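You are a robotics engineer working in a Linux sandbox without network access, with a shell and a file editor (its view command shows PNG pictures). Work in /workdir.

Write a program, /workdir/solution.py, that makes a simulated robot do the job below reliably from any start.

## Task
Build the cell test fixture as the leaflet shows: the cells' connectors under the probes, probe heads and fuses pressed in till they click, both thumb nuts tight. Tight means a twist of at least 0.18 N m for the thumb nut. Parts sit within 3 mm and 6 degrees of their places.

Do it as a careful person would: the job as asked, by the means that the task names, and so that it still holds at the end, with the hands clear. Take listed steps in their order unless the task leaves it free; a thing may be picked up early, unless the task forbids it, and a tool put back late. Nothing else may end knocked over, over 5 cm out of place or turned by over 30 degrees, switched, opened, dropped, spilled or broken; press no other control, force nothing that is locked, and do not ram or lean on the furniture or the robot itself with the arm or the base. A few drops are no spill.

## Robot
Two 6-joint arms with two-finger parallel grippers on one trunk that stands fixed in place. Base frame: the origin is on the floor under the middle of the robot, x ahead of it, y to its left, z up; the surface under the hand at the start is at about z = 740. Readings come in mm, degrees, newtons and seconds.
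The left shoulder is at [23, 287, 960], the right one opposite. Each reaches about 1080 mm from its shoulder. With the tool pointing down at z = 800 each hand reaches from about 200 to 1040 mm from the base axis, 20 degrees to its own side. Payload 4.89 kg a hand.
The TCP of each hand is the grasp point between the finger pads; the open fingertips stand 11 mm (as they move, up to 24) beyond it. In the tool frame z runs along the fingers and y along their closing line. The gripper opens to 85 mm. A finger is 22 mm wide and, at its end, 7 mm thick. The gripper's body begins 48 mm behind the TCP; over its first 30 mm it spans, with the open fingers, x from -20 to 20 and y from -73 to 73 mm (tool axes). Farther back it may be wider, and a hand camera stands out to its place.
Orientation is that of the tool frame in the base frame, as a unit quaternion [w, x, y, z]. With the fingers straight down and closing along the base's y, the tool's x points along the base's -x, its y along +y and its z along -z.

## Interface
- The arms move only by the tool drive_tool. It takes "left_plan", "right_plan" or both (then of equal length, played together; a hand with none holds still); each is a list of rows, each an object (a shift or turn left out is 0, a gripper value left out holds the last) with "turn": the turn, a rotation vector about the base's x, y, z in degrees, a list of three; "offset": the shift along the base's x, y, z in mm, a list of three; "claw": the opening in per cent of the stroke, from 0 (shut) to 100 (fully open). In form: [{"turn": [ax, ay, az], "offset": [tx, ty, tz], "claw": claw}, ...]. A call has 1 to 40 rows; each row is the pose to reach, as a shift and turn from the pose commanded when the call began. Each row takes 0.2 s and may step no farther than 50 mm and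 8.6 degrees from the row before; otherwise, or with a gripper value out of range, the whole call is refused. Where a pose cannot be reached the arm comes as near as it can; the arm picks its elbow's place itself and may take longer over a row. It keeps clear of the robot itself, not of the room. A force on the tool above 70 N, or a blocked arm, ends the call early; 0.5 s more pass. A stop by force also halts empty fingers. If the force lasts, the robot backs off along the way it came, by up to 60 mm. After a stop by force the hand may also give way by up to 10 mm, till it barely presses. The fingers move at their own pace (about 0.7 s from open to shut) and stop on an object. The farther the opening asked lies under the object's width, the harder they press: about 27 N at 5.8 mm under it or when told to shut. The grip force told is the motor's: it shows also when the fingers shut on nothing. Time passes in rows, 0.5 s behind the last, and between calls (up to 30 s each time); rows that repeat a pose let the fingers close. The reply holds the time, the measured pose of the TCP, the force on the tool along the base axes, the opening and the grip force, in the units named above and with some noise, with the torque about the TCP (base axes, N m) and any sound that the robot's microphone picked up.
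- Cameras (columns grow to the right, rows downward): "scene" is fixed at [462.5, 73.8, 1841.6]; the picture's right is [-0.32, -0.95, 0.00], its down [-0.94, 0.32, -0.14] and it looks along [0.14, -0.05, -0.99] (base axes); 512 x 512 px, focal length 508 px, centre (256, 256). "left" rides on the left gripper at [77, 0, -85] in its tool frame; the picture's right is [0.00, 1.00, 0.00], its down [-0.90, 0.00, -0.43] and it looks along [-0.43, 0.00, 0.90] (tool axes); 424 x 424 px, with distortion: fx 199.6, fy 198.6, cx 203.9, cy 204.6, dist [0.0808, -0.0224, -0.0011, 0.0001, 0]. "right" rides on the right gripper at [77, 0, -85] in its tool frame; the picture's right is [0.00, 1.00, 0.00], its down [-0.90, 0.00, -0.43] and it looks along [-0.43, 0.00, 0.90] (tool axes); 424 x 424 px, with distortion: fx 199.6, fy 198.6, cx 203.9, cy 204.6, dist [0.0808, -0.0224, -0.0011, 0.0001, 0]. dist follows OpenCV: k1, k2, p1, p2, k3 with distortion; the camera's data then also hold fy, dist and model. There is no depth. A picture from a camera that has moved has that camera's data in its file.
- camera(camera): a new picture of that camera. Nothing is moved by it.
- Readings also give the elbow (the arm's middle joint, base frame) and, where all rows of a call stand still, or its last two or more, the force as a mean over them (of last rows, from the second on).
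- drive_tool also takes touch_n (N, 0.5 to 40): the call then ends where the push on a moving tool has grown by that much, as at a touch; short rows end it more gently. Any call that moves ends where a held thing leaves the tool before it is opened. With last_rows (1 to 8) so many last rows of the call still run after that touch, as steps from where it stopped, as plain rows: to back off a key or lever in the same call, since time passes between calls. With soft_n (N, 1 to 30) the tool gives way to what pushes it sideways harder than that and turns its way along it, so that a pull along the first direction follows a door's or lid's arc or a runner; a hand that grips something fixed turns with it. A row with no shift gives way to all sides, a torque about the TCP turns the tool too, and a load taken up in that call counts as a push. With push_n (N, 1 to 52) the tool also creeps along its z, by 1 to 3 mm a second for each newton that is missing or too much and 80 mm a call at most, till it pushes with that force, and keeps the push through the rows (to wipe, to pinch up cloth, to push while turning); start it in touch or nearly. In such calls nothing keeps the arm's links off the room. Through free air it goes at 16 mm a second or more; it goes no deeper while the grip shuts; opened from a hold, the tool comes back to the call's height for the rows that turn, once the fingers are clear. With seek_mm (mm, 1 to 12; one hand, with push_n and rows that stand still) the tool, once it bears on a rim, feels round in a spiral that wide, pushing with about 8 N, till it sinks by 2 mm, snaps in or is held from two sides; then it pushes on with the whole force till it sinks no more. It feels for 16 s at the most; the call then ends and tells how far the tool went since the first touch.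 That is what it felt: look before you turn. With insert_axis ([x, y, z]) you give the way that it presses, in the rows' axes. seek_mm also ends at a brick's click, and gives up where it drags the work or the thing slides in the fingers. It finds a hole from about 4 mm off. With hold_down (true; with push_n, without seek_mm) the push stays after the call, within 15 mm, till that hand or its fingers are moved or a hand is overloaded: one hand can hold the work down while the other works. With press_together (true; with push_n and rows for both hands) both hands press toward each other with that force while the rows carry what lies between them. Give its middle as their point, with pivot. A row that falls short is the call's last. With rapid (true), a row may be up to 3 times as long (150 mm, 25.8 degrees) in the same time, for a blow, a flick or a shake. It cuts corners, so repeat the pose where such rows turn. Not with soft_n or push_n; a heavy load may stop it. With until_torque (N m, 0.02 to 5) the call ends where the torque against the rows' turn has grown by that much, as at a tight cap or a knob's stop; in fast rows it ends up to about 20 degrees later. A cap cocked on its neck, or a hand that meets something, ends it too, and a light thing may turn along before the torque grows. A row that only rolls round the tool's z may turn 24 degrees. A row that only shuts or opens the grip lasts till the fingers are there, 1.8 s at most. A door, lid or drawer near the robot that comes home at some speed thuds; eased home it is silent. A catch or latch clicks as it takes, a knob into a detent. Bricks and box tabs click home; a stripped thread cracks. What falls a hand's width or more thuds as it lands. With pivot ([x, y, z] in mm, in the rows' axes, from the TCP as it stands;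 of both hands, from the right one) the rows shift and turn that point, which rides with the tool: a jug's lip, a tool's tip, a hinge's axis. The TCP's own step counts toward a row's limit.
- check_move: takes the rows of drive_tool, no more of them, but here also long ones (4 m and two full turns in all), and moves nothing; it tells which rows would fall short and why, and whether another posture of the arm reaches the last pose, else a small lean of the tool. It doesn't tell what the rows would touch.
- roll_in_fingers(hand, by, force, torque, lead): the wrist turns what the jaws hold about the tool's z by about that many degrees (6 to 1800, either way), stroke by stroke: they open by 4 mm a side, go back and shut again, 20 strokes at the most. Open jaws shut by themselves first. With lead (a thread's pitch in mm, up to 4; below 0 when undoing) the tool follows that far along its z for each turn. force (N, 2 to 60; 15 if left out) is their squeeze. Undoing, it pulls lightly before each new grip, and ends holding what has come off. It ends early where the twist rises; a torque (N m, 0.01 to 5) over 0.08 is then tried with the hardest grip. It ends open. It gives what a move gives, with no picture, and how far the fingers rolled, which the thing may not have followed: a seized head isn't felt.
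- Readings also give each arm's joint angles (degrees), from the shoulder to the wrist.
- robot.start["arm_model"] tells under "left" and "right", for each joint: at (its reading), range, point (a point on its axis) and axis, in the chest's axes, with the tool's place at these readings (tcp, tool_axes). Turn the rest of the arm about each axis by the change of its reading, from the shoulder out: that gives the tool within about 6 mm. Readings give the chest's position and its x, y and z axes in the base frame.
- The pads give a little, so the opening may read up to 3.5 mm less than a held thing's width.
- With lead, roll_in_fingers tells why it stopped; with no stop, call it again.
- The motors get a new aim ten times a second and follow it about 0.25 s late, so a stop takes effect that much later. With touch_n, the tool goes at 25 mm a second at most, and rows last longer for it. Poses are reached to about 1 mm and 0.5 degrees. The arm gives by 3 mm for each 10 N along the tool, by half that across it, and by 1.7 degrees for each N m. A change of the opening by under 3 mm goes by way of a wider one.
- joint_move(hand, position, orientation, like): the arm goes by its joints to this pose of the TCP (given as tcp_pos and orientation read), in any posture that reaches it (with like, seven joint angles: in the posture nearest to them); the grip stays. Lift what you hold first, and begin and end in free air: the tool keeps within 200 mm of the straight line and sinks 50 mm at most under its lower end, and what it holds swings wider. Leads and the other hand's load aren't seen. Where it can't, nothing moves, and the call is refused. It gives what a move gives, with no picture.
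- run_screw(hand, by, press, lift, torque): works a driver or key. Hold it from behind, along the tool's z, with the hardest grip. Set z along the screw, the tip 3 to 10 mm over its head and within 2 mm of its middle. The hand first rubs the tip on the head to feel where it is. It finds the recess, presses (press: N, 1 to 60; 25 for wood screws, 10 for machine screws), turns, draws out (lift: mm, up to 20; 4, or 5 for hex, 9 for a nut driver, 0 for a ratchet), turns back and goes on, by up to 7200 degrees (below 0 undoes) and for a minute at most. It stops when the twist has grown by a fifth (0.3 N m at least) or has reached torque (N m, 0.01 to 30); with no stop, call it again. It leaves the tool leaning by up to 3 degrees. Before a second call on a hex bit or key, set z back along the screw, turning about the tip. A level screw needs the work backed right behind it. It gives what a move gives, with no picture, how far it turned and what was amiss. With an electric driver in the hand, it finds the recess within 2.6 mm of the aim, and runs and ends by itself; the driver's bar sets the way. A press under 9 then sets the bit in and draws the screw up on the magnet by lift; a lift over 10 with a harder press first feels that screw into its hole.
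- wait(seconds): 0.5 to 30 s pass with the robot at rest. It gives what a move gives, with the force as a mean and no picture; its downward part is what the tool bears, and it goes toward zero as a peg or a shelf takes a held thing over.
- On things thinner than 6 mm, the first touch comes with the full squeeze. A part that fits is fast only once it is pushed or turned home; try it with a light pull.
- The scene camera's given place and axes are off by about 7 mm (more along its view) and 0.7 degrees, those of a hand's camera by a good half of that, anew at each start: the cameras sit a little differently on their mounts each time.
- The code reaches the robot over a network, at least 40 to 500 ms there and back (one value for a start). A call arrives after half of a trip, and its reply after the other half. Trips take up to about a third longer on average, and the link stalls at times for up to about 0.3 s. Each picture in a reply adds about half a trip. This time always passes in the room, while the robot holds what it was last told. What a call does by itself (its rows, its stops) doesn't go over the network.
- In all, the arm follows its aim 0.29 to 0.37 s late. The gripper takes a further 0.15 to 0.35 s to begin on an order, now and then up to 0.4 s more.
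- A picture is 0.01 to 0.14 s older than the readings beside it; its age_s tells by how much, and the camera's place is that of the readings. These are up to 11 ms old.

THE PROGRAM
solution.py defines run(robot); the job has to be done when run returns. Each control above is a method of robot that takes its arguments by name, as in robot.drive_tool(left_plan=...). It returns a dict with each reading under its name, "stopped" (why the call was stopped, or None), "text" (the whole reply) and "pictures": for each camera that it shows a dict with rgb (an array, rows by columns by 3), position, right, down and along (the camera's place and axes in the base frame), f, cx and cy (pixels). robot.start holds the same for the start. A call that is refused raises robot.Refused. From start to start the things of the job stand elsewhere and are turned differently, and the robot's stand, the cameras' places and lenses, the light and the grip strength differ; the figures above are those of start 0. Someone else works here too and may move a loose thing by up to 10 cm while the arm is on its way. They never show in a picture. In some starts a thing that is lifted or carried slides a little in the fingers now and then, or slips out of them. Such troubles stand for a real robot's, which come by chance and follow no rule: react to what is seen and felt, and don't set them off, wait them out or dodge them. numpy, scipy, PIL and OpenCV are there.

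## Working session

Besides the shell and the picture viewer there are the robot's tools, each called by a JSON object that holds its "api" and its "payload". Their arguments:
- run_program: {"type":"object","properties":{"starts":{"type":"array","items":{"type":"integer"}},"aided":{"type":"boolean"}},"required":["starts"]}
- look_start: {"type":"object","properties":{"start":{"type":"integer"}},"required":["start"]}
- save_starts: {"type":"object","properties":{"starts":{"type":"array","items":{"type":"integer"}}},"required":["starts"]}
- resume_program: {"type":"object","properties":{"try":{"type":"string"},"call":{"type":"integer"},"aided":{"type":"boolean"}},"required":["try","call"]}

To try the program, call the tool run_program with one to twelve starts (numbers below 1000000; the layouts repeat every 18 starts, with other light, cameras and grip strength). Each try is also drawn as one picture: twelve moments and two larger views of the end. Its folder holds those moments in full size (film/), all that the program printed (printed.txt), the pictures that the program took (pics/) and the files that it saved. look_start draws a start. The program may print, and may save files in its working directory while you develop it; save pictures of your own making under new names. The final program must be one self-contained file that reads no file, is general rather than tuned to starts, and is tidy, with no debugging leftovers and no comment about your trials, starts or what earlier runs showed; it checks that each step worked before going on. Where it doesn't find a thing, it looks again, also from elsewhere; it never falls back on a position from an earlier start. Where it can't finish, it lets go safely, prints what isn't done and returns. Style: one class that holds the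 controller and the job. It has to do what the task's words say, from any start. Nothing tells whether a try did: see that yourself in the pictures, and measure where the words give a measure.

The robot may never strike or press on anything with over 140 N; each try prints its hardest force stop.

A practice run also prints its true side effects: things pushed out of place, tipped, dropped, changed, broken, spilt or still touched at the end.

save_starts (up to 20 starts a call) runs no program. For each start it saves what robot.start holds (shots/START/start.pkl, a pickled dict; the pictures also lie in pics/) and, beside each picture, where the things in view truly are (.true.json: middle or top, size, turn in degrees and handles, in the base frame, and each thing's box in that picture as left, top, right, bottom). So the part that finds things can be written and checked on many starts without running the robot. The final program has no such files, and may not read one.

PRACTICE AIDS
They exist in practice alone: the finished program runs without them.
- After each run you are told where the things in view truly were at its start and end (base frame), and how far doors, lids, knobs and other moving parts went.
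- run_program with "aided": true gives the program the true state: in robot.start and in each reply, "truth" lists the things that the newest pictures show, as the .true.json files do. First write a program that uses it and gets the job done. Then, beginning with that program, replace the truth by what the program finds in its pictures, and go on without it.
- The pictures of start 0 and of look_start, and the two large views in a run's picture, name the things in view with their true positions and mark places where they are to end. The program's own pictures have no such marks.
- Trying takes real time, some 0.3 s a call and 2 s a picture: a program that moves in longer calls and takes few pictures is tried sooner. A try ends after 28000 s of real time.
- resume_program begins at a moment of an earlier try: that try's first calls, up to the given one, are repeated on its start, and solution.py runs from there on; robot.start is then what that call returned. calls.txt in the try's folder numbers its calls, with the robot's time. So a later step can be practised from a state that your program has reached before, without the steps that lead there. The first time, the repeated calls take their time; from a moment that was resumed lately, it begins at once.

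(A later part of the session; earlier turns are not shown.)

```bash
cd /workdir && sed -n 1,470p src/e_job.py
```

```text
# ---------------------------------------------------------------- the job

# Each step: the kind of part, its seat on the base, and how far above the seat it first meets it.
STEPS = [
    (LONG_NEST, shift(-45, 9.5, PLATE), 7), (SHORT_NEST, shift(22.6, 24.5, PLATE), 7),
    (LONG_CELL, shift(-45, 9.5, PLATE + NEST_FLOOR) @ turn(z=90), 5),
    (SHORT_CELL, shift(22.6, 24.5, PLATE + NEST_FLOOR) @ turn(z=90), 5),
    *((SLEEVE, shift(side * POST_X, POST_Y, PLATE), 54) for side in SIGNS),
    (BAR, shift(0, POST_Y, PLATE + 26), 28),
    *((HEAD, shift(side * WINDOW_X, POST_Y, PLATE + 14), 22) for side in SIGNS),
    *((BUSH, shift(side * POST_X, POST_Y, PLATE + 36), 18) for side in SIGNS),
    *((NUT, shift(side * POST_X, POST_Y, PLATE + 46), 8) for side in SIGNS),
    *((kind, shift(x, SOCKET_Y, SOCKET_TOP - 12), 12)
      for kind, x in zip((RED_FUSE, YELLOW_FUSE), SOCKET_XS)),
]
CELLS, PLUGS = (LONG_CELL, SHORT_CELL), (HEAD, RED_FUSE, YELLOW_FUSE)
FASTENED = (*PLUGS, NUT)
NUT_TORQUE, NUT_LEAD = 0.32, 1.25

BENCH_MIDDLE, BENCH_SPAN = (720.0, 0.0), 640
NEAR_VIEWS = [(560, 430, 0), (560, 130, 0)]
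FAR_VIEWS = [(820, 80, -90), (800, 400, 90), (740, 330, 0)]
RELAYS = [(560, 0), (450, 120), (450, -120), (700, 0)]
MEETING, MEETING_HEADING = (520, 0, 250), -52
GIVE = 0.47
STEEP, LEVEL = (0, 63), (68, 112)

# Where a part may be put: on which thing (None for the table or the other hand), its poses there,
# how far above them it first meets something, how the hand may lean, and what each pose costs.
Place = namedtuple("Place", "anchor poses entry leans costs", defaults=(0,))

# A way to take a part: the hand, how far it opens, the part's pose and the tool's pose in it.
Move = namedtuple("Move", "hand grip opening source grasp")


def placed(place, pose):
    return place.anchor.pose @ pose if place.anchor else pose


class Setback(Exception):
    """A step did not work out, but may be tried again."""


class FixtureBuilder:
    """Drives the two arms, keeps track of the things on the table and builds the fixture."""

    def __init__(self, robot):
        self.robot = robot
        self.reading = robot.start
        chest, model = np.array(robot.start["chest position"]), robot.start["arm_model"]
        self.shoulders = {hand: chest + model[hand]["point"][0] for hand in SIDES}
        self.aims = {hand: self.tool(hand) for hand in SIDES}
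        self.cameras = {hand: inverse(self.tool(hand)) @ given_pose(robot.start["pictures"][hand])
                        for hand in SIDES}
        self.mounts = {hand: np.zeros(6) for hand in SIDES}
        self.levels = dict.fromkeys(SIDES, 740.0)
        self.hand = "left"
        self.held = None
        self.sunk = 0.0
        self.latched = False
        self.mishaps = []
        self.searched = []
        self.views = []
        self.outline = None
        self.base, self.leaflet, self.holder, self.rest = (
            SimpleNamespace(kind=kind, pose=None, last=None)
            for kind in (BASE, LEAFLET, HOLDER, CELL_REST))
        self.parts = [SimpleNamespace(kind=kind, pose=None, last=None, seat=seat, entry=entry,
                                      fitted=False) for kind, seat, entry in STEPS]
        self.things = [self.base, self.leaflet, self.holder, self.rest, *self.parts]

    # ------------------------------------------------------------ readings and plain moves

    def tool(self, hand=None):
        hand = hand or self.hand
        pose = shift(*self.reading[f"{hand}_tcp_pos"])
        w, x, y, z = self.reading[f"{hand}_orientation"]
        pose[:3, :3] = Rotation.from_quat([x, y, z, w]).as_matrix()
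        return pose

    def opening(self):
        return self.reading[f"{self.hand}_width"]

    def level(self):
        return self.levels[self.hand]

    def on_table(self, point):
        return np.array([*point[:2], self.level()])

    def aim(self):
        """The best guess of the commanded pose.

        Every move lands with a little scatter, and a push leaves the command under the tool.
        """
        aim, tool = self.aims[self.hand], self.tool()
        near = length((aim - tool)[:3, 3]) < 4
        return shift(z=-self.sunk) @ (between(aim, tool, 0.5) if near else tool)

    def mishap(self, pose, text):
        """A setback that speaks against working at this tool pose again."""
        self.mishaps.append(pose)
        return Setback(text)

    def lose(self, part, point):
        """Notes that a part has to be looked for, near a point."""
        part.pose, part.last = None, point

    def drive(self, rows, **options):
        self.reading = self.robot.drive_tool(**{f"{self.hand}_plan": rows}, **options)
        for sound in re.findall(r"\b(?:snap|click|pop)\b", self.reading["text"]):
            self.latched = sound != "pop"
        if self.held and self.opening() < self.held.width - 6:
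            self.lose(self.held.part, carry(self.tool() @ self.held.pose, self.held.kind.middle))
            self.held, self.sunk, self.aims[self.hand] = None, 0.0, self.tool()
            raise Setback("it slipped out of the fingers")
        return self.reading["stopped"]

    def arm(self, pose, hand=None):
        hand = hand or self.hand
        return arm_at(self.shoulders[hand], SIDES[hand], pose)

    def sweep(self, start, goal):
        """The poses of a straight move that keeps the wrist within its range."""
        one, two = (coordinates(pose, self.arm(pose).heading) for pose in (start, goal))
        step = two - one
        count = int(max(length(step[:3]) / 40, (length(step[3:5]) + abs(step[5])) / 7.5)) + 1
        return [tool_pose(one + step * (index + 1) / count) for index in range(count)]

    def move(self, goal, **options):
        """Goes straight to a pose. Gives the reason if it was stopped."""
        start, self.sunk = self.aim(), 0.0
        poses = self.sweep(start, goal)
        for first in range(0, len(poses), 22):
            leg = poses[first:first + 22]
            stopped = self.drive([{"offset": (pose - start)[:3, 3].tolist(),
                                   "turn": turn_between(start, pose).tolist()}
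                                  for pose in leg + leg[-1:]], **options)
            start = self.aims[self.hand] = self.tool() if stopped else leg[-1]
            if stopped:
                return stopped
        return None

    def go(self, goal):
        stopped, tool = self.move(goal), self.tool()
        if stopped or length((tool - goal)[:3, 3]) > 15 or length(turn_between(tool, goal)) > 8:
            raise self.mishap(goal, f"a move fell short ({stopped})")

    def settle(self, goal, points, tolerance):
        """Repeats small moves till these points of the tool frame are where the goal has them."""
        for attempt in range(12):
            error = np.abs(carry(self.tool(), points) - carry(goal, points))
            limit = np.array(tolerance) * (1 + attempt / 8)
            if length(error[:, :2]).max() < limit[0] and error[:, 2].max() < limit[1]:
                return
            touching = length(self.reading[f"{self.hand}_force"]) > 5
            if touching or self.move(shift(z=limit[1] * 0.5 * (-1) ** attempt) @ goal, touch_n=6):
                return

    def grip(self, opening):
        if abs(opening - self.opening()) > 3 or self.reading[f"{self.hand}_grasp_force"] > 5:
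            self.drive([{"claw": float(np.clip(100 * opening / STROKE, 0, 100))}] * 2)

    def push(self, force, rows, way=(0, 0, 0), **options):
        """Creeps down till the hand pushes with this force, and along a way. Gives how deep."""
        height = self.tool()[2, 3]
        self.drive([{"offset": (np.array(way) * (row + 1) / rows).tolist()} for row in range(rows)],
                   push_n=force, insert_axis=[0, 0, -1], **options)
        self.aims[self.hand] = self.tool()
        self.sunk = GIVE * max(0.0, self.reading[f"{self.hand}_force"][2])
        return height - self.tool()[2, 3]

    # ------------------------------------------------------------ moves among the things

    def obstacles(self, *but):
        but += (self.held.part,) if self.held else ()
        return np.concatenate([np.zeros((0, 3))] + [
            carry(thing.pose, thing.kind.body) for thing in self.things
            if thing.pose is not None and not any(thing is other for other in but)])

    def clearance(self, pose, opening, points, hand=None, loaded=True):
        """How near the hand, its wrist and what it holds come to these points or the table."""
        joints = self.arm(pose, hand).joints
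        local = carry(inverse(pose), points)
        near = local[length(local) < 170]
        high = points[points[:, 2] > joints[:, 2].min() - JOINT_RADIUS - 40]
        gaps = [distance(hand_shape(opening), near),
                distance(CAMERA_SHAPE, local[local[:, 2] < -20]),
                carry(pose, CAMERA_CORNERS)[:, 2].min() - self.level(),
                joints[:, 2].min() - self.level() - JOINT_RADIUS,
                *(length(high - joint).min(initial=np.inf) - JOINT_RADIUS for joint in joints)]
        if self.held and loaded:
            gaps.append(distance(self.held.kind.blocks, carry(inverse(self.held.pose), near)))
        return min(gaps)

    def reachable(self, pose):
        """The pose, drawn toward the shoulder as far as it is out of reach."""
        for _ in range(80):
            if self.arm(pose).spare > -6:
                break
            inward = (self.shoulders[self.hand] - pose[:3, 3])[:2]
            pose = shift(*5 * inward / length(inward)) @ pose
        return pose

    def above(self, pose, opening=0.0):
        """The lowest pose over this one at which the hand and its load are well clear."""
        opening, points = max(opening, self.opening()), self.obstacles()
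        lowest = lowest_of_hand(pose, opening)
        if self.held:
            lowest = min(lowest, carry(pose @ self.held.pose, self.held.kind.body)[:, 2].min())
        for rise in max(0.0, self.level() + 55 - lowest) + np.arange(0, 260, 8):
            raised = self.reachable(shift(z=rise) @ pose)
            if self.clearance(raised, opening, points) > 16:
                return raised
        raise self.mishap(pose, "there is no room for the hand")

    def rise(self):
        goal = self.above(self.tool())
        if length((goal - self.tool())[:3, 3]) > 5:
            self.go(goal)

    def travel(self, goal):
        """Goes to a pose in free air, over or round what stands between."""
        self.rise()
        start, points = self.tool(), self.obstacles()
        floor = max(start[2, 3], goal[2, 3])
        for back, rise in product((0, 100, 200), (0, 25, 50, 80, 130)):
            ends = [self.reachable(shift(-back, 0, floor + rise - pose[2, 3]) @ pose)
                    for pose in (start, goal)]
            corners = [start, *ends, goal]
            if back + rise == 0 and abs(start[2, 3] - goal[2, 3]) < 25:
                corners = [start, goal]
            poses = [pose for pair in zip(corners, corners[1:]) for pose in self.sweep(*pair)[:-1]]
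            if all(self.clearance(pose, self.opening(), points) > 12 for pose in poses):
                for corner, following in zip(corners[1:], corners[2:]):
                    if all(length((corner - end)[:3, 3]) > 8 for end in (self.tool(), following)):
                        self.go(corner)
                self.go(goal)
                return
        raise self.mishap(goal, "there is no free way for the hand")

    def park(self):
        self.travel(shift(430, 480 * SIDES[self.hand], self.level() + 280) @ DOWN)

    def use(self, hand):
        if hand != self.hand:
            self.park()
            self.hand = hand

    def hands(self):
        """The hands that are free to work, the one in use first."""
        return [self.hand] if self.held else [self.hand, OTHER[self.hand]]

    # ------------------------------------------------------------ looking

    def look(self):
        """A picture of the hand's camera, placed by the tool's reading so that the two agree."""
        picture = self.robot.camera(camera=self.hand)["pictures"][self.hand]
        blockers = [(hand_shape(self.opening()), self.tool())]
        if self.held:
            blockers.append((self.held.kind.blocks, self.tool() @ self.held.pose))
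        return make_view(picture, self.tool() @ self.cameras[self.hand], self.mounts[self.hand],
                         blockers)

    def look_round(self, place, stations):
        """Pictures of a place from several sides; each station is a spin and a height."""
        self.rise()
        if not self.held:
            self.grip(STROKE)
        heading, views = self.arm(shift(*place) @ DOWN).heading, []
        for spin, height in stations:
            pose = shift(*place[:2], self.level() + height) @ turn(z=heading + spin) @ DOWN
            self.travel(self.above(pose))
            views.append(self.look())
        return views

    def scan(self, spots):
        """Takes pictures of the table from above with both hands."""
        for hand in self.hands():
            self.use(hand)
            for x, y, yaw in spots:
                side = SIDES[hand]
                pose = shift(x, y * side, self.level() + 220) @ turn(z=yaw * side) @ DOWN
                if self.clearance(pose, STROKE, self.obstacles()) > 30:
                    self.travel(self.reachable(pose))
                    self.grip(STROKE)
                    self.views.append(self.look())
            spots = spots[::-1]

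    def blockers(self, thing):
        """The shapes that may hide a thing, or be taken for it."""
        but = [thing, self.held.part] if self.held else [thing]
        return shapes_of(self.things, *but)

    def masks(self, thing, height):
        """Those parts of the blockers that rise above the level on which a thing rests."""
        floor = height + 2 if height > self.level() + 2 else -np.inf
        return [([block for block in blocks if carry(pose, hull(block))[:, 2].max() > floor], pose)
                for blocks, pose in self.blockers(thing)]

    def spot(self, thing):
        """Looks for an upright thing all over the table in the pictures of the scans."""
        middle, span = self.on_table(BENCH_MIDDLE), BENCH_SPAN
        if thing.kind in CELLS and self.rest.pose is not None:
            along = CELL_REST_X if thing.kind is LONG_CELL else -CELL_REST_X
            middle, span = carry(self.rest.pose, [along, 0, CELL_REST_TOP]), 25
        score, pose = search(thing.kind, np.eye(4), self.views, self.masks(thing, middle[2]),
                             middle, span, self.outline)
        thing.pose = pose if score > FOUND else None

    def survey(self):
        """Finds the things on the table and calibrates both hands."""
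        self.views = []
        self.park()
        self.hand = OTHER[self.hand]
        for spots in (NEAR_VIEWS, FAR_VIEWS):
            self.scan(spots)
            self.outline = table_outline(self.views, self.on_table(BENCH_MIDDLE), BENCH_SPAN + 60)
            self.leaflet.pose = None
            self.spot(self.base)
            self.spot(self.leaflet)
        if self.base.pose is None:
            self.seek(self.base)
        self.spot(self.holder)
        for hand in self.hands():
            self.use(hand)
            self.calibrate()
        self.spot(self.rest)
        for kind in (LONG_NEST, SHORT_NEST, *CELLS, BAR, *PLUGS, SLEEVE, NUT, BUSH):
            for part in self.parts:
                if part.kind is kind:
                    self.spot(part)
        return True

    def free_spot(self, near, room, *but):
        """The place closest to near that has bare table all round it."""
        middle = self.on_table(near)
        spots, maps = ground(self.views, ["table"], [], middle, 350, 5)
        free = np.uint8(maps["table"] > 0.8)
        for x, y, _ in (self.obstacles(*but) - spots[0, 0]) / 5:
            cv2.circle(free, (round(x), round(y)), 1, 0, -1)
        gaps = 5 * cv2.distanceTransform(np.pad(free, 1), cv2.DIST_L2, 5)[1:-1, 1:-1]
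        cost = length(spots - middle) + 20 * np.maximum(room - gaps, 0)
        return spots[np.unravel_index(cost.argmin(), cost.shape)]

    def calibrate(self):
        """Feels the table's height, and measures how the hand's camera sits on its mount."""
        shoulder = self.shoulders[self.hand]
        thing = min((thing for thing in (self.base, self.holder) if thing.pose is not None),
                    key=lambda thing: length(thing.pose[:3, 3] - shoulder))
        place = thing.pose[:3, 3]
        spot = self.free_spot(place + 0.1 * (shoulder - place), 60)
        self.grip(0)
        self.travel(shift(*spot) @ shift(z=130) @ DOWN)
        self.go(shift(z=-75) @ self.tool())
        self.push(4, 28)
        if self.push(4, 5) > 0.5 and self.push(4, 20) > 20:
            raise Setback("the table is not where it should be")
        self.levels[self.hand] = self.tool()[2, 3] - fingertip(0)
        self.go(shift(z=110) @ self.tool())
        views = self.look_round(place, ((-135, 130), (-45, 170), (45, 130), (135, 170)))
        thing.pose[2, 3] = self.level()
        match = fit_mount(thing.kind, thing.pose, views, self.outline)
        if match.support < CLEAR:
            self.mounts[self.hand][:] = 0
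            raise Setback(f"the {self.hand} camera could not be calibrated")
        thing.pose = match.pose
        self.views += views

    def measure(self, thing, pose, view):
        """Fits a thing's edges in a view, starting from a pose and from round it."""
        spins_unseen = not thing.kind.symmetry and abs(pose[2, 2]) > 0.99
        spread = [4, 4, 0.7, 0, 0, 0 if spins_unseen else 8]
        yaws = (0, 180) if thing.kind in CELLS and pose[2, 2] > 0.9 else (0,)
        return best_of(fit(thing.kind, shift(x, y) @ pose @ turn(z=yaw), [view],
                           self.blockers(thing), spread)
                       for yaw in yaws for x, y in product((0, -3.5, 3.5), repeat=2))

    def sight(self, thing, view):
        """Measures a thing anew, round where it was. Gives by how much it has shifted and turned."""
        kind, before = thing.kind, thing.pose
        stance = rested(kind, before)
        middle = (before - stance)[:3, 3]
        best = self.measure(thing, before, view)
        for span, enough in ((20, CLEAR), (130, FAIR)):
            if best.support < enough:
                score, pose = search(kind, stance, [view], self.masks(thing, middle[2]), middle,
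                                     span, self.outline)
                match = self.measure(thing, pose, view)
                if score > FOUND and match.support > best.support + 0.05:
                    best = match
        change = apart(kind, before, best.pose)
        if best.support < (FAINT if all(change < (3, 6)) else FAIR + 0.05):
            return None
        self.update(thing, nearest(kind, best.pose, before))
        return change

    def update(self, thing, pose):
        if thing is self.base:
            for part in self.parts:
                if part.fitted:
                    part.pose = pose @ inverse(thing.pose) @ part.pose
        thing.pose = pose

    def locate(self, thing, point, spin=0):
        """Looks for a thing near a point from three sides, however it lies. Tells if it is there."""
        kind, place = thing.kind, self.on_table(point)
        height = max(100, 1.5 * kind.radius) + abs(spin)
        pose = shift(*place) @ shift(z=height) @ DOWN
        self.use(max(self.hands(), key=lambda hand: min(self.arm(pose, hand).spare, 0)))
        views = self.look_round(place, [(side + spin, height) for side in (-120, 0, 120)])
        for other in (self.base, self.holder, self.rest):
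            if other is not thing and other.pose is not None:
                match = fit(other.kind, other.pose, views, self.blockers(other), [4, 4, 0, 0, 0, 4])
                if match.support > FAINT and match.count > 300:
                    self.update(other, match.pose)
        known = self.blockers(thing)
        guesses = [search(kind, np.eye(4), views, known, place, 170, self.outline)[1]]
        if kind.grips:
            guesses.append(self.base.pose @ thing.seat)
        pose = recognise(kind, views, known, place, 170, guesses)
        if pose is not None:
            self.update(thing, pose)
        return pose is not None

    def seek(self, thing):
        """Looks for a thing where it was last, and then all over the table."""
        if thing.last is not None and any(self.locate(thing, thing.last, spin) for spin in (0, 40)):
            return
        self.views = []
        self.scan(NEAR_VIEWS + FAR_VIEWS)
        for _ in range(3):
            found = [search(thing.kind, rested(thing.kind, stance), self.views,
                            self.blockers(thing) + self.searched, self.on_table(BENCH_MIDDLE),
                            BENCH_SPAN, self.outline) for stance in thing.kind.stances]
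            point = self.on_table(max(found, key=lambda option: option[0])[1][:3, 3])
            if self.locate(thing, point):
                return
            self.searched = [*self.searched[-8:], ([disc(0, 0, 200, 0, 1)], shift(*point))]
        raise Setback("it is not to be found")

    # ------------------------------------------------------------ choosing a grasp and a place

    def strain(self, hand, pose, rise, leans, slack=0):
        """What a tool pose costs the arm; infinite where it cannot take it and rise from it."""
        tilt = tilt_of(-pose[:3, 2])
        outward = leans is LEVEL and pose[1, 2] * SIDES[hand] > 0
        if outward or not leans[0] <= tilt <= leans[1] + slack or abs(pose[2, 1]) > 0.75:
            return np.inf
        arm = self.arm(pose, hand)
        spare = min(arm.spare, self.arm(shift(z=rise) @ pose, hand).spare + 6)
        spin = abs(coordinates(pose, arm.heading)[5] - arm.heading)
        if spare < -slack or spin > 168 + slack - 0.4 * tilt or tilt > 25 and distance(
                CAMERA_SHAPE[:1], carry(inverse(pose), arm.joints[1:])) < JOINT_RADIUS + 10 - slack:
            return np.inf
        mishaps = sum(length((pose - other)[:3, 3]) < 150 and length(turn_between(pose, other)) < 15
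                      for other in self.mishaps)
        lean = min(tilt, abs(90 - tilt)) if leans is LEVEL else tilt
        return lean + (spin / 60) ** 2 + max(0, 30 - spare) / 4 + 40 * mishaps

    def crowding(self, hand, pose, opening, points, slack):
        """What the things round a tool pose cost; infinite where one or the table is in the way."""
        gap = np.inf
        if lowest_of_hand(pose, opening) < self.level() - 1 - slack:
            return gap
        for way in (shift(z=3) @ pose, shift(z=25) @ pose, pose @ shift(z=-25)):
            gap = min(gap, self.clearance(way, opening, points, hand, loaded=False) + slack)
            if gap < 2:
                return np.inf
        return 60 / gap
```

```bash
cd /workdir && sed -n 470,900p src/e_job.py
```

```text
    def easiest(self, hand, poses, opening, points, rise, leans, costs=0, slack=0):
        """The cost and the index of the tool pose that is best to work at."""
        strains = np.array([self.strain(hand, pose, rise, leans, slack) for pose in poses]) + costs
        best = np.inf, 0
        for index in np.argsort(strains):
            if strains[index] + 2 >= best[0]:
                break
            crowding = self.crowding(hand, poses[index], opening, points, slack)
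            best = min(best, (strains[index] + crowding, index))
        return best

    def target(self, place, hand, grasp, width, points, slack=0):
        """The cost and the index of the easiest pose of a place for a part in this grasp."""
        return self.easiest(hand, [placed(place, pose) @ grasp for pose in place.poses], width + 8,
                            points, place.entry + 10, place.leans, place.costs, slack)

    def best_move(self, part, pose, place):
        """The cost of the easiest way to bring a part from a pose to a place, and that way."""
        kind, points, options = part.kind, self.obstacles(part), []
        sources = alike(kind, pose)
        stances = [levelled(kind, source) for source in sources]
        flips = (0, 180) if kind.symmetry == 360 or place.poses[0][2, 2] < 0.9 else (0,)
        for grip, flip, angle in product(kind.grips, flips, range(-180, 180, 10)):
            axis = (turn(z=grip.direction + flip - 90) @ turn(y=angle))[:3, 2]
            here = min(tilt_of(source[:3, :3] @ axis) for source in sources)
            there = tilt_of(place.poses[0][:3, :3] @ axis)
            if here <= STEEP[1] and place.leans[0] <= there <= place.leans[1]:
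                least = grip.cost + here + (0 if place.leans is LEVEL else there)
                options.append((least + np.min(place.costs), grip, flip, angle))
        best = np.inf, None
        for least, grip, flip, angle in sorted(options):
            if least + 4 >= best[0]:
                break
            grasps = [grasp_on(kind, grip, flip, angle, [stance, place.poses[0]])
                      for stance in stances]
            tools = [source @ grasp for source, grasp in zip(sources, grasps)]
            for hand, (margin, extra) in product(SIDES, ((14, 0), (7, 15))):
                cost, opening = grip.cost + extra + 2 * (hand != self.hand), grip.width + margin
                if least + extra >= best[0]:
                    continue
                here, index = self.easiest(hand, tools, opening, points, 50, STEEP)
                if cost + here < best[0] and fits_hand(kind, grip, grasps[index]):
                    cost += here + self.target(place, hand, grasps[index], grip.width, points)[0]
                    if cost < best[0]:
                        best = cost, Move(hand, grip, opening, sources[index], grasps[index])
        return best

    def relays(self, part, stance):
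        """The places where a part can rest in this stance, to be taken anew."""
        kind = part.kind
        if kind in PLUGS and stance[2, 2] > 0.9 and self.holder.pose is not None:
            pockets = [shift(x, 0, HOLDER.height - part.entry)
                       for x in (HEAD_POCKETS if kind is HEAD else FUSE_POCKETS)]
            for pocket in sorted(pockets, key=lambda pose: abs((self.holder.pose @ pose)[1, 3])):
                yield Place(self.holder, alike(kind, pocket), part.entry, STEEP)
            return
        for near in RELAYS:
            spot = shift(*self.free_spot(near, kind.radius + 50, part))
            yield Place(None, [spot @ turn(z=yaw) @ rested(kind, stance)
                               for yaw in range(0, 360, 30)], 0, STEEP)

    def advances(self, part, stance):
        """The places that bring a part in this stance nearer to being fitted, its seat first."""
        kind = part.kind
        yield Place(self.base, alike(kind, part.seat), part.entry, (0, 5 if kind is NUT else 25))
        if abs(stance[2, 2]) < 0.5:
            yield from self.relays(part, np.eye(4))
        elif stance[2, 2] < 0 and not kind.reversible:
            lying = kind.stances[1:-1]
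            yield from chain(*zip(*(self.relays(part, other) for other in lying)))
            if not lying:
                middle = shift(*MEETING) @ shift(z=self.level())
                yield Place(None, [middle @ turn(z=MEETING_HEADING + side) @ ON_END @ turn(z=yaw)
                                   for side in (0, 180) for yaw in range(0, 360, 90)], 0, LEVEL)

    def next_cost(self, part, pose):
        """What it costs to bring a part on from this pose."""
        costs = (self.best_move(part, pose, place)[0]
                 for place in islice(self.advances(part, levelled(part.kind, pose)), 3))
        return next((cost for cost in costs if cost < np.inf), np.inf)

    def places(self, part, stance):
        """Where a part in this stance may go next: its seat, or best a place to get on from."""
        yield next(self.advances(part, stance))
        relays = []
        for place in chain(islice(self.advances(part, stance), 1, None), self.relays(part, stance)):
            relays.append(place)
            poses = [placed(place, pose) for pose in place.poses]
            if not part.kind.symmetry and abs(poses[0][2, 2]) > 0.9:
                poses = poses[:1]
            yield place if place.leans is LEVEL else place._replace(
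                costs=np.array([self.next_cost(part, pose) for pose in poses]))
        yield from relays

    def plan(self, part):
        """The move that brings a part to the best place that it can get to, if there is one."""
        moves = (self.best_move(part, part.pose, place)[1]
                 for place in self.places(part, levelled(part.kind, part.pose)))
        return next((move for move in moves if move), None)

    def choose_place(self):
        """The best place for the part in the hand and its pose there, if there is one.

        A real grasp is never quite the planned one, so the limits are a little wider here.
        """
        held, points = self.held, self.obstacles()
        for place in islice(self.places(held.part, held.stance), held.tries >= 3, None):
            cost, index = self.target(place, self.hand, inverse(held.pose), held.width, points, 2)
            if cost < np.inf:
                return place, place.poses[index]
        return None, None

    # ------------------------------------------------------------ taking a part

    def confirm(self, part, limits):
        """Measures a part anew, and makes sure that it is still about where it was."""
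        change = self.sight(part, self.look())
        if change is None:
            self.lose(part, part.pose[:3, 3])
            raise Setback("it is not where it was")
        if any(change > limits):
            raise Setback("it is not quite where it was")

    def take(self, part, move):
        self.use(move.hand)
        part.pose = move.source
        self.travel(self.above(part.pose @ move.grasp, move.opening))
        self.grip(move.opening)
        self.confirm(part, (10, 15))
        self.go(part.pose @ move.grasp @ shift(z=-standoff(part.kind, move.grip, move.grasp)))
        self.confirm(part, (2.5, 6))
        self.close_on(part, move)

    def close_on(self, part, move):
        """Brings the open fingers round a part and shuts them."""
        kind, start, goal = part.kind, self.tool(), part.pose @ move.grasp
        self.move(goal @ shift(z=-1), touch_n=6)
        self.settle(goal, np.array([[0, 0, 20]]), (1.2, 0.8))
        if (inverse(goal) @ self.tool())[2, 3] > -3:
            self.grip(0)
        if not -4.5 < self.opening() - move.grip.width < 2.5:
            self.lose(part, part.pose[:3, 3])
            self.grip(move.opening)
            self.go(start)
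            raise self.mishap(goal, "the fingers did not close on it")
        tool, pose = self.tool(), inverse(move.grasp)
        pose[[0, 2], 3] = (inverse(tool) @ part.pose)[[0, 2], 3]
        match = fit(kind, tool @ pose, [self.look()], self.blockers(part),
                    [1, 0.5, 0.3, 0, 0.3, 0.3], axes=tool)
        self.held = SimpleNamespace(
            part=part, kind=kind, pose=inverse(tool) @ match.pose if match.support > FAIR else pose,
            grip=move.grip, width=self.opening(), stance=levelled(kind, part.pose), tries=0)

    def check_hold(self, view):
        """Makes sure that the held part has neither sunk nor swung between the fingers."""
        held, tool = self.held, self.tool()
        kind, before = held.kind, tool @ held.pose
        views = [SimpleNamespace(**{**vars(view), "blockers": view.blockers[:1]})]
        lean = np.degrees(np.arctan2(-tool[2, 0], -tool[2, 2]))
        plumb = tool @ shift(z=fingertip(held.width) - 6) @ turn(y=lean)
        swings = (0, 5, -5, 12, -12, 22, -22) if is_large(kind) else (0,)
        still = fit(kind, before, views, [], [0.1, 0.1, 0.1, 0, 0, 0], (2, 1.5))
        best = best_of(fit(kind, plumb @ shift(z=sink) @ turn(y=swing) @ inverse(plumb) @ before,
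                           views, [], [0.2, 0.3, 2, 0, 2 * is_large(kind), 0.3], axes=plumb)
                       for swing, sink in product(swings, (0, 4, 8)))
        moved = length(carry(best.pose, kind.body) - carry(before, kind.body)).max()
        if moved > 2 and best.support > max(FAIR, still.support + 0.15):
            held.pose = inverse(tool) @ best.pose
            raise Setback("it has slid in the fingers")

    def hand_over(self, pose):
        """Passes the held part, at this pose, to the other hand, which takes it by its top."""
        held, part, giver = self.held, self.held.part, self.hand
        held.tries += 1
        self.travel(pose @ inverse(held.pose))
        self.check_hold(self.look())
        tips = carry(turn(z=90 - held.grip.direction) @ inverse(held.pose),
                     [0, 0, fingertip(held.width)])
        grip = held.grip._replace(along=tips[0] + (-28 if tips[0] > -12 else 28), low=-2)
        part.pose, self.held, self.hand = self.tool() @ held.pose, None, OTHER[giver]
        grasp = min((grasp_on(part.kind, grip, flip, 0, [np.eye(4)]) for flip in (0, 180)),
                    key=lambda grasp: self.strain(self.hand, part.pose @ grasp, 0, LEVEL))
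        try:
            self.travel(part.pose @ grasp @ shift(z=-110))
            self.grip(grip.width + 14)
            self.go(part.pose @ grasp @ shift(z=-35))
            self.close_on(part, Move(self.hand, grip, grip.width + 14, part.pose, grasp))
            self.held.stance, self.held.tries = np.eye(4), 3
        finally:
            keeper, held = (self.hand, self.held) if self.held else (giver, held)
            self.hand, self.held = OTHER[keeper], None
            self.grip(held.width + 14)
            self.go(self.tool() @ shift(z=-90))
            self.park()
            self.hand, self.held = keeper, held

    def pusher(self, part, lane, span):
        """The cost, hand and tool pose that are best to push a part along a lane's x axis."""
        body, way = carry(part.pose, part.kind.body), span * lane[:3, 0]
        local, points = carry(inverse(lane), body), self.obstacles(part)
        local = local[np.abs(local[:, 1]) < PAD_HALF]
        swept = np.concatenate([body, *(points - share * way for share in np.linspace(0, 1, 5))])
        heights = np.arange(body[:, 2].min() + 1, local[:, 2].max() - 1.5, 4)
        options = []
        for hand in SIDES:
            outward, poses, costs = turn(z=self.arm(lane @ DOWN, hand).heading), [], []
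            for height, lean, spin in product(heights, (0, 25), range(0, 360, 90)):
                pose = turn(*-lean * outward[:3, 1]) @ turn(z=yaw_of(lane) + spin) @ DOWN
                tip = carry(lane, [local[:, 0].min() - (11.5 if spin % 180 else 15), 0, 0])
                pose = shift(*tip) @ pose @ shift(z=-fingertip(0))
                poses.append(shift(z=height - lowest_of_hand(pose, 0)) @ pose)
                costs.append(2 * (height - heights[0]) + 5 * (spin % 180 == 0)
                             + self.strain(hand, shift(*way) @ poses[-1], 50, STEEP))
            cost, index = self.easiest(hand, poses, 0, swept, 50, STEEP, costs)
            options.append((cost, hand, poses[index]))
        return min(options, key=lambda option: option[0])

    def best_nudge(self, part):
        """The cost of the best way to push a part clear, and its hand, tool pose and shift."""
        body, points = carry(part.pose, part.kind.body), self.obstacles(part)
        middle, size, yaw = cv2.minAreaRect(np.float32(body[:, :2]))
        frame, footprint = shift(*middle) @ turn(z=yaw), [box(0, 0, *size, 0, 2000)]
        walls = carry(inverse(frame), points[points[:, 2] > body[:, 2].min() + 2])
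        options = []
        for span, azimuth in product((40, 70), range(0, 360, 15)):
            gaps = [distance(footprint, walls - carry(turn(z=azimuth), [far, 0, 0]))
                    for far in np.linspace(0, span - 4, 8)]
            if min(gaps) > min(gaps[0], 3) - 1.5:
                options.append((span / 5 + 25 - min(gaps[-1], 25), azimuth, span))
        relay = next(self.relays(part, levelled(part.kind, part.pose)))
        best = np.inf, None, None, None
        for least, azimuth, span in sorted(options):
            if least >= best[0]:
                break
            lane = frame @ turn(z=azimuth)
            way, (cost, hand, pose) = span * lane[:3, 0], self.pusher(part, lane, span)
            if least + cost < best[0]:
                cost += least + min(self.best_move(part, shift(*way) @ part.pose, relay)[0], 150)
                best = min(best, (cost, hand, pose, way), key=lambda option: option[0])
        return best

    def nudge(self, part):
        """Pushes a part that no hand can take toward open ground, with shut fingers behind it."""
        cost, hand, pose, way = self.best_nudge(part)
        if cost < np.inf:
            self.use(hand)
            self.travel(self.above(pose, STROKE / 2))
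            self.confirm(part, (2.5, 6))
            self.grip(0)
            self.mishaps.append(pose)
            if not self.move(shift(z=1) @ pose, touch_n=4):
                self.settle(pose, np.array([[0, 0, 20]]), (1.5, 0.6))
                self.move(shift(*way) @ pose, touch_n=8)
                self.go(shift(*-4 * way / length(way)) @ self.tool())
            self.go(shift(z=30) @ self.tool())
            part.pose = shift(*way) @ part.pose
        self.lose(part, part.pose[:3, 3])
        raise Setback("no hand could take it where it lay")

    # ------------------------------------------------------------ putting a part

    def align(self, place, pose):
        """Brings the held part just over a place. Gives the tool's pose for the part to sit there."""
        held = self.held

        def goal():
            return placed(place, pose) @ inverse(held.pose)

        def check(limit):
            view = self.look()
            self.check_hold(view)
            change = self.sight(place.anchor, view) if place.anchor else [0]
            if change is None:
                self.locate(place.anchor, place.anchor.pose[:3, 3])
            if change is None or change[0] > limit:
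                raise Setback(f"the {place.anchor.kind.name} is not where it was")

        self.travel(self.above(goal()))
        check(10)
        self.go(shift(z=place.entry + 9) @ goal())
        check(2.5)
        self.settle(shift(z=place.entry + 4) @ goal(), carry(held.pose, held.kind.body),
                    (0.55 if place.anchor else 2.0, 2.0))
        return goal()

    def lower(self, goal, entry, play):
        """Lowers the held part till the tool is within play of its goal, feeling for the way in."""
        self.push(5, min(40, int(entry / 1.4) + 9))
        for options in ({}, {"seek_mm": 2}, {}, {"seek_mm": 4}, {}) if entry else ():
            if (self.tool() - goal)[2, 3] > play:
                self.push(9, 8, **options)
        if entry and (self.tool() - goal)[2, 3] > max(play + 2, entry / 3):
            raise self.mishap(goal, "it does not go in")

    def press_home(self):
        for force in (10, 16, 24, 34):
            self.push(force, 8)
            if self.latched:
                break

    def tighten(self, goal):
        self.held.part.pose, self.held = goal @ self.held.pose, None
        for _ in range(6):
            self.reading = self.robot.roll_in_fingers(
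                hand=self.hand, by=1800, torque=NUT_TORQUE, lead=NUT_LEAD)
            self.aims[self.hand], self.sunk = self.tool(), 0.0
            if "torque asked for" in self.reading["text"]:
                return True
        return False

    def release(self, held, goal):
        held.part.pose, self.held = goal @ held.pose, None
        self.grip(held.width + 8)
        self.go(self.tool() @ shift(z=-standoff(held.kind, held.grip, inverse(held.pose)) - 6))

    def set_down(self):
        """Lowers the held part onto bare table just as it is held, and lets it go."""
        held = self.held
        middle = carry(self.tool() @ held.pose, held.kind.middle)
        spot = self.free_spot(middle, held.kind.radius + 50)
        self.travel(self.above(shift(*spot - middle) @ self.tool()))
        for _ in range(3):
            if self.push(4, 30) < 20:
                break
        self.release(held, self.tool())
        self.lose(held.part, spot)

    def height_in_seat(self, part):
        """How far a part that is on its post or in its socket stands over its seat, else None."""
        seat = self.base.pose @ part.seat
        offset = carry(part.pose, part.kind.middle) - carry(seat, part.kind.middle)
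        in_line = length(offset[:2]) < 3 and apart(part.kind, seat, part.pose)[1] < 10
        return offset[2] if in_line and 7 < part.entry > offset[2] else None

    def put(self):
        """Puts the held part on its seat, or in a place from which it can be taken anew."""
        held = self.held
        height = None if held.tries else self.height_in_seat(held.part)
        if height is not None:
            self.fasten(shift(z=-height) @ self.tool())
            return
        place, pose = self.choose_place()
        if place is None or held.tries >= 6:
            self.set_down()
        elif place.leans is LEVEL:
            self.hand_over(pose)
        elif place.anchor is self.base:
            self.fasten(self.align(place, pose))
        else:
            held.tries += held.tries >= 3
            goal = self.align(place, pose)
            self.lower(goal, place.entry, 2)
            self.release(held, goal)

    def fasten(self, goal):
        """Lowers the held part into its seat, makes it fast there and lets it go."""
        held, part, kind = self.held, self.held.part, self.held.kind
        held.tries, self.latched = held.tries + 1, False
        self.lower(goal, part.entry, 8.3 if kind is NUT else 7 if kind in PLUGS else 2)
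        down = abs((self.tool() - goal)[2, 3]) < min(2.2, 0.3 * part.entry)
        tight = kind is NUT and self.tighten(goal)
        if kind in PLUGS:
            self.press_home()
        self.release(held, goal)
        if kind in FASTENED:
            part.fitted = tight if kind is NUT else self.latched
        else:
            part.fitted = down and not self.looks_wrong(part)
        if not part.fitted:
            self.lose(part, part.pose[:3, 3])
            raise Setback("it may not sit right")

    def looks_wrong(self, part):
        match = self.measure(part, part.pose, self.look())
        if match.support < FAINT:
            return is_large(part.kind)
        return match.support > FAIR and any(apart(part.kind, part.pose, match.pose) > (2.5, 5))

    # ------------------------------------------------------------ the whole job

    def advance(self, part):
        """Brings a part one move nearer to being fitted. Tells if it is fitted."""
        if not self.held:
            if part.pose is None:
                self.seek(part)
            error = apart(part.kind, self.base.pose @ part.seat, part.pose)
            if part.kind not in FASTENED and all(error < (2.5, 5)):
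                part.fitted = True
                return True
            move = self.plan(part)
            if move is None:
                self.nudge(part)
            self.take(part, move)
        self.put()
        return part.fitted

    def withdraw(self):
        """Puts down what the hand holds, and takes the hand out of the way."""
        if self.held:
            self.held.tries = 3
            self.put()
        self.park()
        return not self.held

    def persist(self, name, times, step, *arguments):
        """Repeats a step till it tells that it is done, and tells whether it did."""
        self.mishaps, self.searched = [], []
        for _ in range(times):
            try:
                if step(*arguments):
                    return True
            except (Setback, self.robot.Refused) as setback:
                print(f"{name}: {setback}")
        return False

    def build(self):
        if self.persist("survey", 3, self.survey):
            for part in self.parts:
                if not self.persist(part.kind.name, 30, self.advance, part):
                    break
        self.persist("withdrawing", 4, self.withdraw)
        missing = [part.kind.name for part in self.parts if not part.fitted]
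        print(f"Not fitted: {', '.join(missing)}." if missing else "The fixture is built.")


def run(robot):
    FixtureBuilder(robot).build()
```

```bash
cd /workdir && cat tmp/debug.py; cat tmp/ed.py; cat tmp/sum.sh; cat tmp/cells_only.py; cat tmp/t_nudge.py; ls runs
```

```text
import pickle as _pk, traceback as _tb, time as _tm
_print = print
_LOG = open('log.txt', 'w'); _FITS = []
NAMES={'base':'fixture base','long nest':'long cell nest','short nest':'short cell nest','long cell':'long reference cell','short cell':'short reference cell','sleeve':'spacer sleeve','bar':'probe bar','bush':'clamp bush','red fuse':'red fuse plug','yellow fuse':'yellow fuse plug'}
def _log(*a): _print(*a, file=_LOG, flush=True)
def _r(v, n=1): return ','.join(f'{x:.{n}f}' for x in np.ravel(v))
def _p(p): return 'None' if p is None else f'({_r(p[:3,3])} y{yaw_of(p):.1f} t{tilt_of(p[:3,2]):.1f})'
class _Proxy:
    def __init__(s, r): s.r = r; s.start = r.start; s.Refused = r.Refused; s.n = 0; s.truth = []; s.b = None; s.keys = set(r.start)
    def __getattr__(s, name):
        f = getattr(s.r, name)
        def call(**k):
            o = f(**k); s.n += 1; h = s.b.hand
            if name == 'camera':
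                s.truth = o.get('truth', []); return o
            opts = {a: b for a, b in k.items() if 'plan' not in a and a not in('insert_axis','hand')}
            rows = k.get(h + '_plan', [{}])
            extra = [l for l in o['text'].split('\n') if not l.startswith(('clock', 'left_', 'right_', 'chest', 'left joints', 'right joints'))]
            _log(f"  #{s.n} {h[0]} {name[:4]} n{len(rows)}", 'claw%.0f' % rows[-1]['claw'] if 'claw' in rows[-1] else _r(rows[-1].get('offset', [])), opts or '', '->', _r(o[h + '_tcp_pos']), 'F', _r(o[h + '_force']), 'T', _r(o[h + '_wrist_torque'], 2), 'w', o[h + '_width'], o[h + '_grasp_force'], ' | '.join(extra))
            return o
        return call
def _true(kind, pose):
    c = [t for t in _R.truth if t['name'] == NAMES.get(kind.name, kind.name)]
    if not c or pose is None: return ''
    mid = carry(pose, [0, 0, kind.height / 2]); t = min(c, key=lambda t: length(np.array(t['centre']) - mid))
    return f"err {_r(mid - t['centre'])} yaw {wrapped((yaw_of(pose) - t['yaw']) * 360 / kind.symmetry) * kind.symmetry / 360 if kind.symmetry else 0:.1f} tilt {t['tilt']}"
def _plain(blockers): return [([tuple(b) for b in B], P) for B, P in blockers]
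_fit0, _search0, _view0, _rec0 = fit, search, make_view, recognise
_QUIET = [0]
def make_view(*a):
    v = _view0(*a); v.n = _R.n; v.hand = _R.b.hand; v.truth = _R.truth; return v
def recognise(*a):
    _QUIET[0] = 1; t = _tm.process_time(); o = _rec0(*a); _QUIET[0] = 0
    _log(f'    recognise {_tm.process_time() - t:.0f}s', '' if o is None else f'sup {_fit0(a[0], o, a[1], a[2], [0] * 6, (1.5,)).support:.2f}'); return o
_LAST = []
def _note(tag, kind, pose, views, blockers, spread, m):
    tool = _R.b.tool(); d = (m.pose - pose)[:3, 3]
    _log(f"    {tag} {kind.name} v{views[0].n} {_p(m.pose)} sup {m.support:.2f} d {_r(d @ tool[:3, :3])} rot {_r(turn_between(pose, m.pose) @ tool[:3, :3])}", _true(kind, m.pose))
    _FITS.append(dict(tag=tag, kind=kind.name, start=pose, out=m.pose, sup=m.support, held=tag != 'fit', tool=tool, spread=spread, truth=_R.truth, blockers=_plain(blockers), views=[dict(n=v.n, hand=v.hand, given=v.given, mount=v.mount.copy(), blockers=_plain(v.blockers)) for v in views]))
def fit(kind, pose, views, blockers, spread, *a, **k):
    m = _fit0(kind, pose, views, blockers, spread, *a, **k)
    if spread[0] in (1, 0.1): _note('GRIP' if spread[0] == 1 else 'HOLD', kind, pose, views, blockers, spread, m)
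    return m
_me0 = FixtureBuilder.measure
def _me(s, thing, pose, view):
    m = _me0(s, thing, pose, view); _note('fit', thing.kind, pose, [view], s.blockers(thing), None, m); return m
FixtureBuilder.measure = _me
def search(kind, stance, views, blockers, middle, span, *a, **k):
    sc, pose = _search0(kind, stance, views, blockers, middle, span, *a, **k)
    _log(f"    search {kind.name} span {span} {sc:.2f} {_p(pose)}"); return sc, pose
def _wrap(name, before=None, after=None):
    f = getattr(FixtureBuilder, name)
    def g(s, *a, **k):
        if before:
            t = before(s, *a)
            if t: _log(t)
        s._t = _tm.process_time(); s._h = s.held and s.held.pose; o = f(s, *a, **k)
        if after:
            t = after(s, o, *a)
            if t: _log(t)
        return o
    setattr(FixtureBuilder, name, g)
_RESUME = None
_STATES, _VIEWS, _CASES = {}, {}, []
def _pack(v): return dict(vars(v), tones=None, mount=v.mount.copy(), blockers=_plain(v.blockers))
def _things(s): return [{k: v for k, v in vars(t).items() if k != 'kind'} for t in s.things]
def _save(s, p):
    s._cur = [t is p for t in s.things].index(True)
    if s.held: return None
    for v in s.views:
        if v.n not in _VIEWS: _VIEWS[v.n] = _pack(v)
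    _STATES[_R.n] = dict(n=_R.n, aims=dict(s.aims), cameras=s.cameras, mounts=s.mounts, levels=s.levels, hand=s.hand, outline=s.outline, shoulders=s.shoulders, things=_things(s), views=[v.n for v in s.views])
    return f'== {p.kind.name} at #{_R.n} t={s.reading["clock"]} cpu {_tm.process_time():.0f}'
def _load(s):
    states, views = _pk.load(open(f'/workdir/runs/{_RESUME[0]}/states.pkl', 'rb')); st = states[_RESUME[1]]; _R.n = st['n']
    for k in ('aims', 'cameras', 'mounts', 'levels', 'hand', 'outline', 'shoulders'): setattr(s, k, st[k])
    for t, d in zip(s.things, st['things']): vars(t).update(d)
    s.views = [SimpleNamespace(**dict(views[n], tones=tones_of(views[n]['rgb']), blockers=[([Block(*b) for b in B], P) for B, P in views[n]['blockers']])) for n in st['views']]
    FixtureBuilder.survey = lambda s: True
    adv = FixtureBuilder.advance; FixtureBuilder.advance = lambda s, p: p.fitted or adv(s, p)
_wrap('advance', _save)
_wrap('plan', None, lambda s, m, p: f'  PLAN {m.hand} {tuple(round(g, 1) for g in m.grip[:5])} open {m.opening - m.grip.width:.0f} lean {tilt_of(-m.grasp[:3,2]):.0f}/{tilt_of(-(m.source @ m.grasp)[:3,2]):.0f} from {_p(m.source)} {_tm.process_time() - s._t:.0f}s' if m else '  PLAN none')
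_wrap('choose_place', None, lambda s, o: f'  PLACE {o[0].anchor.kind.name if o[0].anchor else "table"} {_p(o[1])} {_tm.process_time() - s._t:.0f}s' if o[0] else '  PLACE none')
_wrap('locate', None, lambda s, o, t, *a: f'  LOCATE {o} {_p(t.pose)} {_true(t.kind, t.pose)}')
_wrap('calibrate', None, lambda s, o: f'  CAL {s.hand} level {s.level():.2f} mount {_r(s.mounts[s.hand], 2)}')
_wrap('release', lambda s, h, g: f'  LEFT {(s.tool() - g)[2, 3]:.1f}')
_ch0 = FixtureBuilder.check_hold
def _ch(s, view):
    h = s.held.pose
    try: _ch0(s, view)
    except Setback: _log(f'  SLID {_r((s.held.pose - h)[:3, 3])} {_r(turn_between(h, s.held.pose))}', _true(s.held.kind, s.tool() @ s.held.pose)); raise
FixtureBuilder.check_hold = _ch
_wrap('hand_over', lambda s, p: '  HANDOVER'); _wrap('set_down', lambda s: '  SETDOWN'); _wrap('best_nudge', None, lambda s, o, p: f'  DRAG {o[0]:.0f} {o[1]} {_p(o[2])} {o[3]} {_tm.process_time() - s._t:.0f}s')
_lr0 = FixtureBuilder.look_round
def _lr(s, place, stations):
    views = _lr0(s, place, stations)
    _CASES.append(dict(n=_R.n, place=place, part=getattr(s, '_cur', None), level=s.level(), outline=s.outline, truth=[v.truth for v in views], things=_things(s), views=[_pack(v) for v in views]))
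    return views
FixtureBuilder.look_round = _lr
_run0 = run
def run(robot):
    global _R
    _R = _Proxy(robot); init = FixtureBuilder.__init__
    def keep(s, r):
        _R.b = s
        if _RESUME: r.start = dict(r.start, pictures=_pk.load(open('/workdir/shots/0/start.pkl', 'rb'))['pictures'], arm_model={h: {'point': [[0, 0, 0]]} for h in SIDES})
        init(s, r)
        if _RESUME: _load(s)
    FixtureBuilder.__init__ = keep
    t = _tm.process_time()
    def say(text):
        _log('!!', text)
        if text[0].isupper(): _print(text)
    globals()['print'] = say
    try: _run0(_R)
    except Exception: _log(_tb.format_exc()); _print(_tb.format_exc()[-150:])
    if 'truth' in robot.start or _RESUME: _pk.dump(robot.camera(camera='scene').get('truth', []), open('end.pkl', 'wb'))
    _log(f'END calls {_R.n} cpu {_tm.process_time() - t:.0f}')
    _pk.dump(_FITS, open('fits.pkl', 'wb')); _pk.dump((_STATES, _VIEWS), open('states.pkl', 'wb')); _pk.dump(_CASES, open('cases.pkl', 'wb'))
import re
class Ed:
    def __init__(s,f): s.f='/workdir/'+f; s.s=open(s.f).read()
    def sub(s,old,new,n=1):
        assert s.s.count(old)==n,(old,s.s.count(old)); s.s=s.s.replace(old,new); s.save(); return s
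    def method(s,name,new):
        a=s.s.index(f'    def {name}('); m=re.search(r'\n\n    (def |# ---)|\n\n\ndef ',s.s[a:]); new=new.strip('\n')
        s.s=s.s[:a]+new+s.s[a+m.start()+(0 if new else 2):]; s.save(); return s
    def function(s,name,new):
        a=s.s.index(f'\ndef {name}(')+1; m=re.search(r'\n\n\n\S|\n\Z',s.s[a:]); new=new.strip('\n')
        s.s=s.s[:a]+new+s.s[a+m.start()+(0 if new else 3):]; s.save(); return s
    def save(s): open(s.f,'w').write(s.s)
#!/bin/bash
# one-glance summary of runs
cd /workdir; python3 tmp/judge.py "$1" 2>/dev/null
for d in runs/$1; do echo "-- $d $(grep END $d/log.txt) seeks $(grep -c seek_mm $d/log.txt) LEFT $(grep LEFT $d/log.txt | awk '{printf "%s ",$2}')"; grep -nE '^!!|SLID|LOCATE|HANDOVER|DRAG|SETDOWN|Error|pop|crack' $d/log.txt | grep -v 'is built' | cut -c1-${2:-130}; done
_load0 = _load
def _load(s):
    _load0(s); del s.parts[4:]
exec(open('/workdir/tmp/off.py').read())
import time
for run,kind,ns in (('017_start42','long cell',(148,164,228,308)),('017_start42','short cell',(449,466)),('017_start43','yellow fuse',(420,436,484))):
    states,_=pickle.load(open(f'/workdir/runs/{run}/states.pkl','rb'))
    F=[f for f in fits_of(run) if f['kind']==kind and f['tag']=='fit']
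    for n in ns:
        f=min(F,key=lambda f:(abs(f['n']-n),-f['sup'])); s=load_state(run,max(k for k in states if k<f['n']))
        part=[q for q in s.parts if q.kind.name==kind][0]; part.pose=f['out']
        if run.endswith('42'): s.rest.pose=shift(820.6,256.4,740)@turn(z=86.9)
        t=time.time(); m=None; t1=time.time(); c,h,pose,way=s.best_nudge(part)
        print(run,f['n'],p(part.pose),'plan',m and (m.hand,m.grip.along),f'{t1-t:.0f}s |',f'{c:.0f}',h,p(pose),way is not None and r(way),pose is not None and f'tip {r(carry(pose,[0,0,fingertip(0)]))}',f'{time.time()-t1:.0f}s',flush=True)
002_start1
003_start4
004_start4
005_start4
006_start4
007_start4
008_start18
008_start19
008_start20
008_start21
008_start22
008_start23
008_start24
008_start25
008_start26
009_start3
010_start3
011_start3
011_start8
012_start0
012_start2
012_start5
012_start8
013_start1
013_start10
013_start4
013_start6
013_start7
013_start9
014_start2
015_start0
015_start1
015_start14
015_start5
015_start8
016_start1
016_start14
016_start27
016_start29
017_start1
017_start39
017_start40
017_start42
017_start43
017_start46
018_start42
019_start42
```

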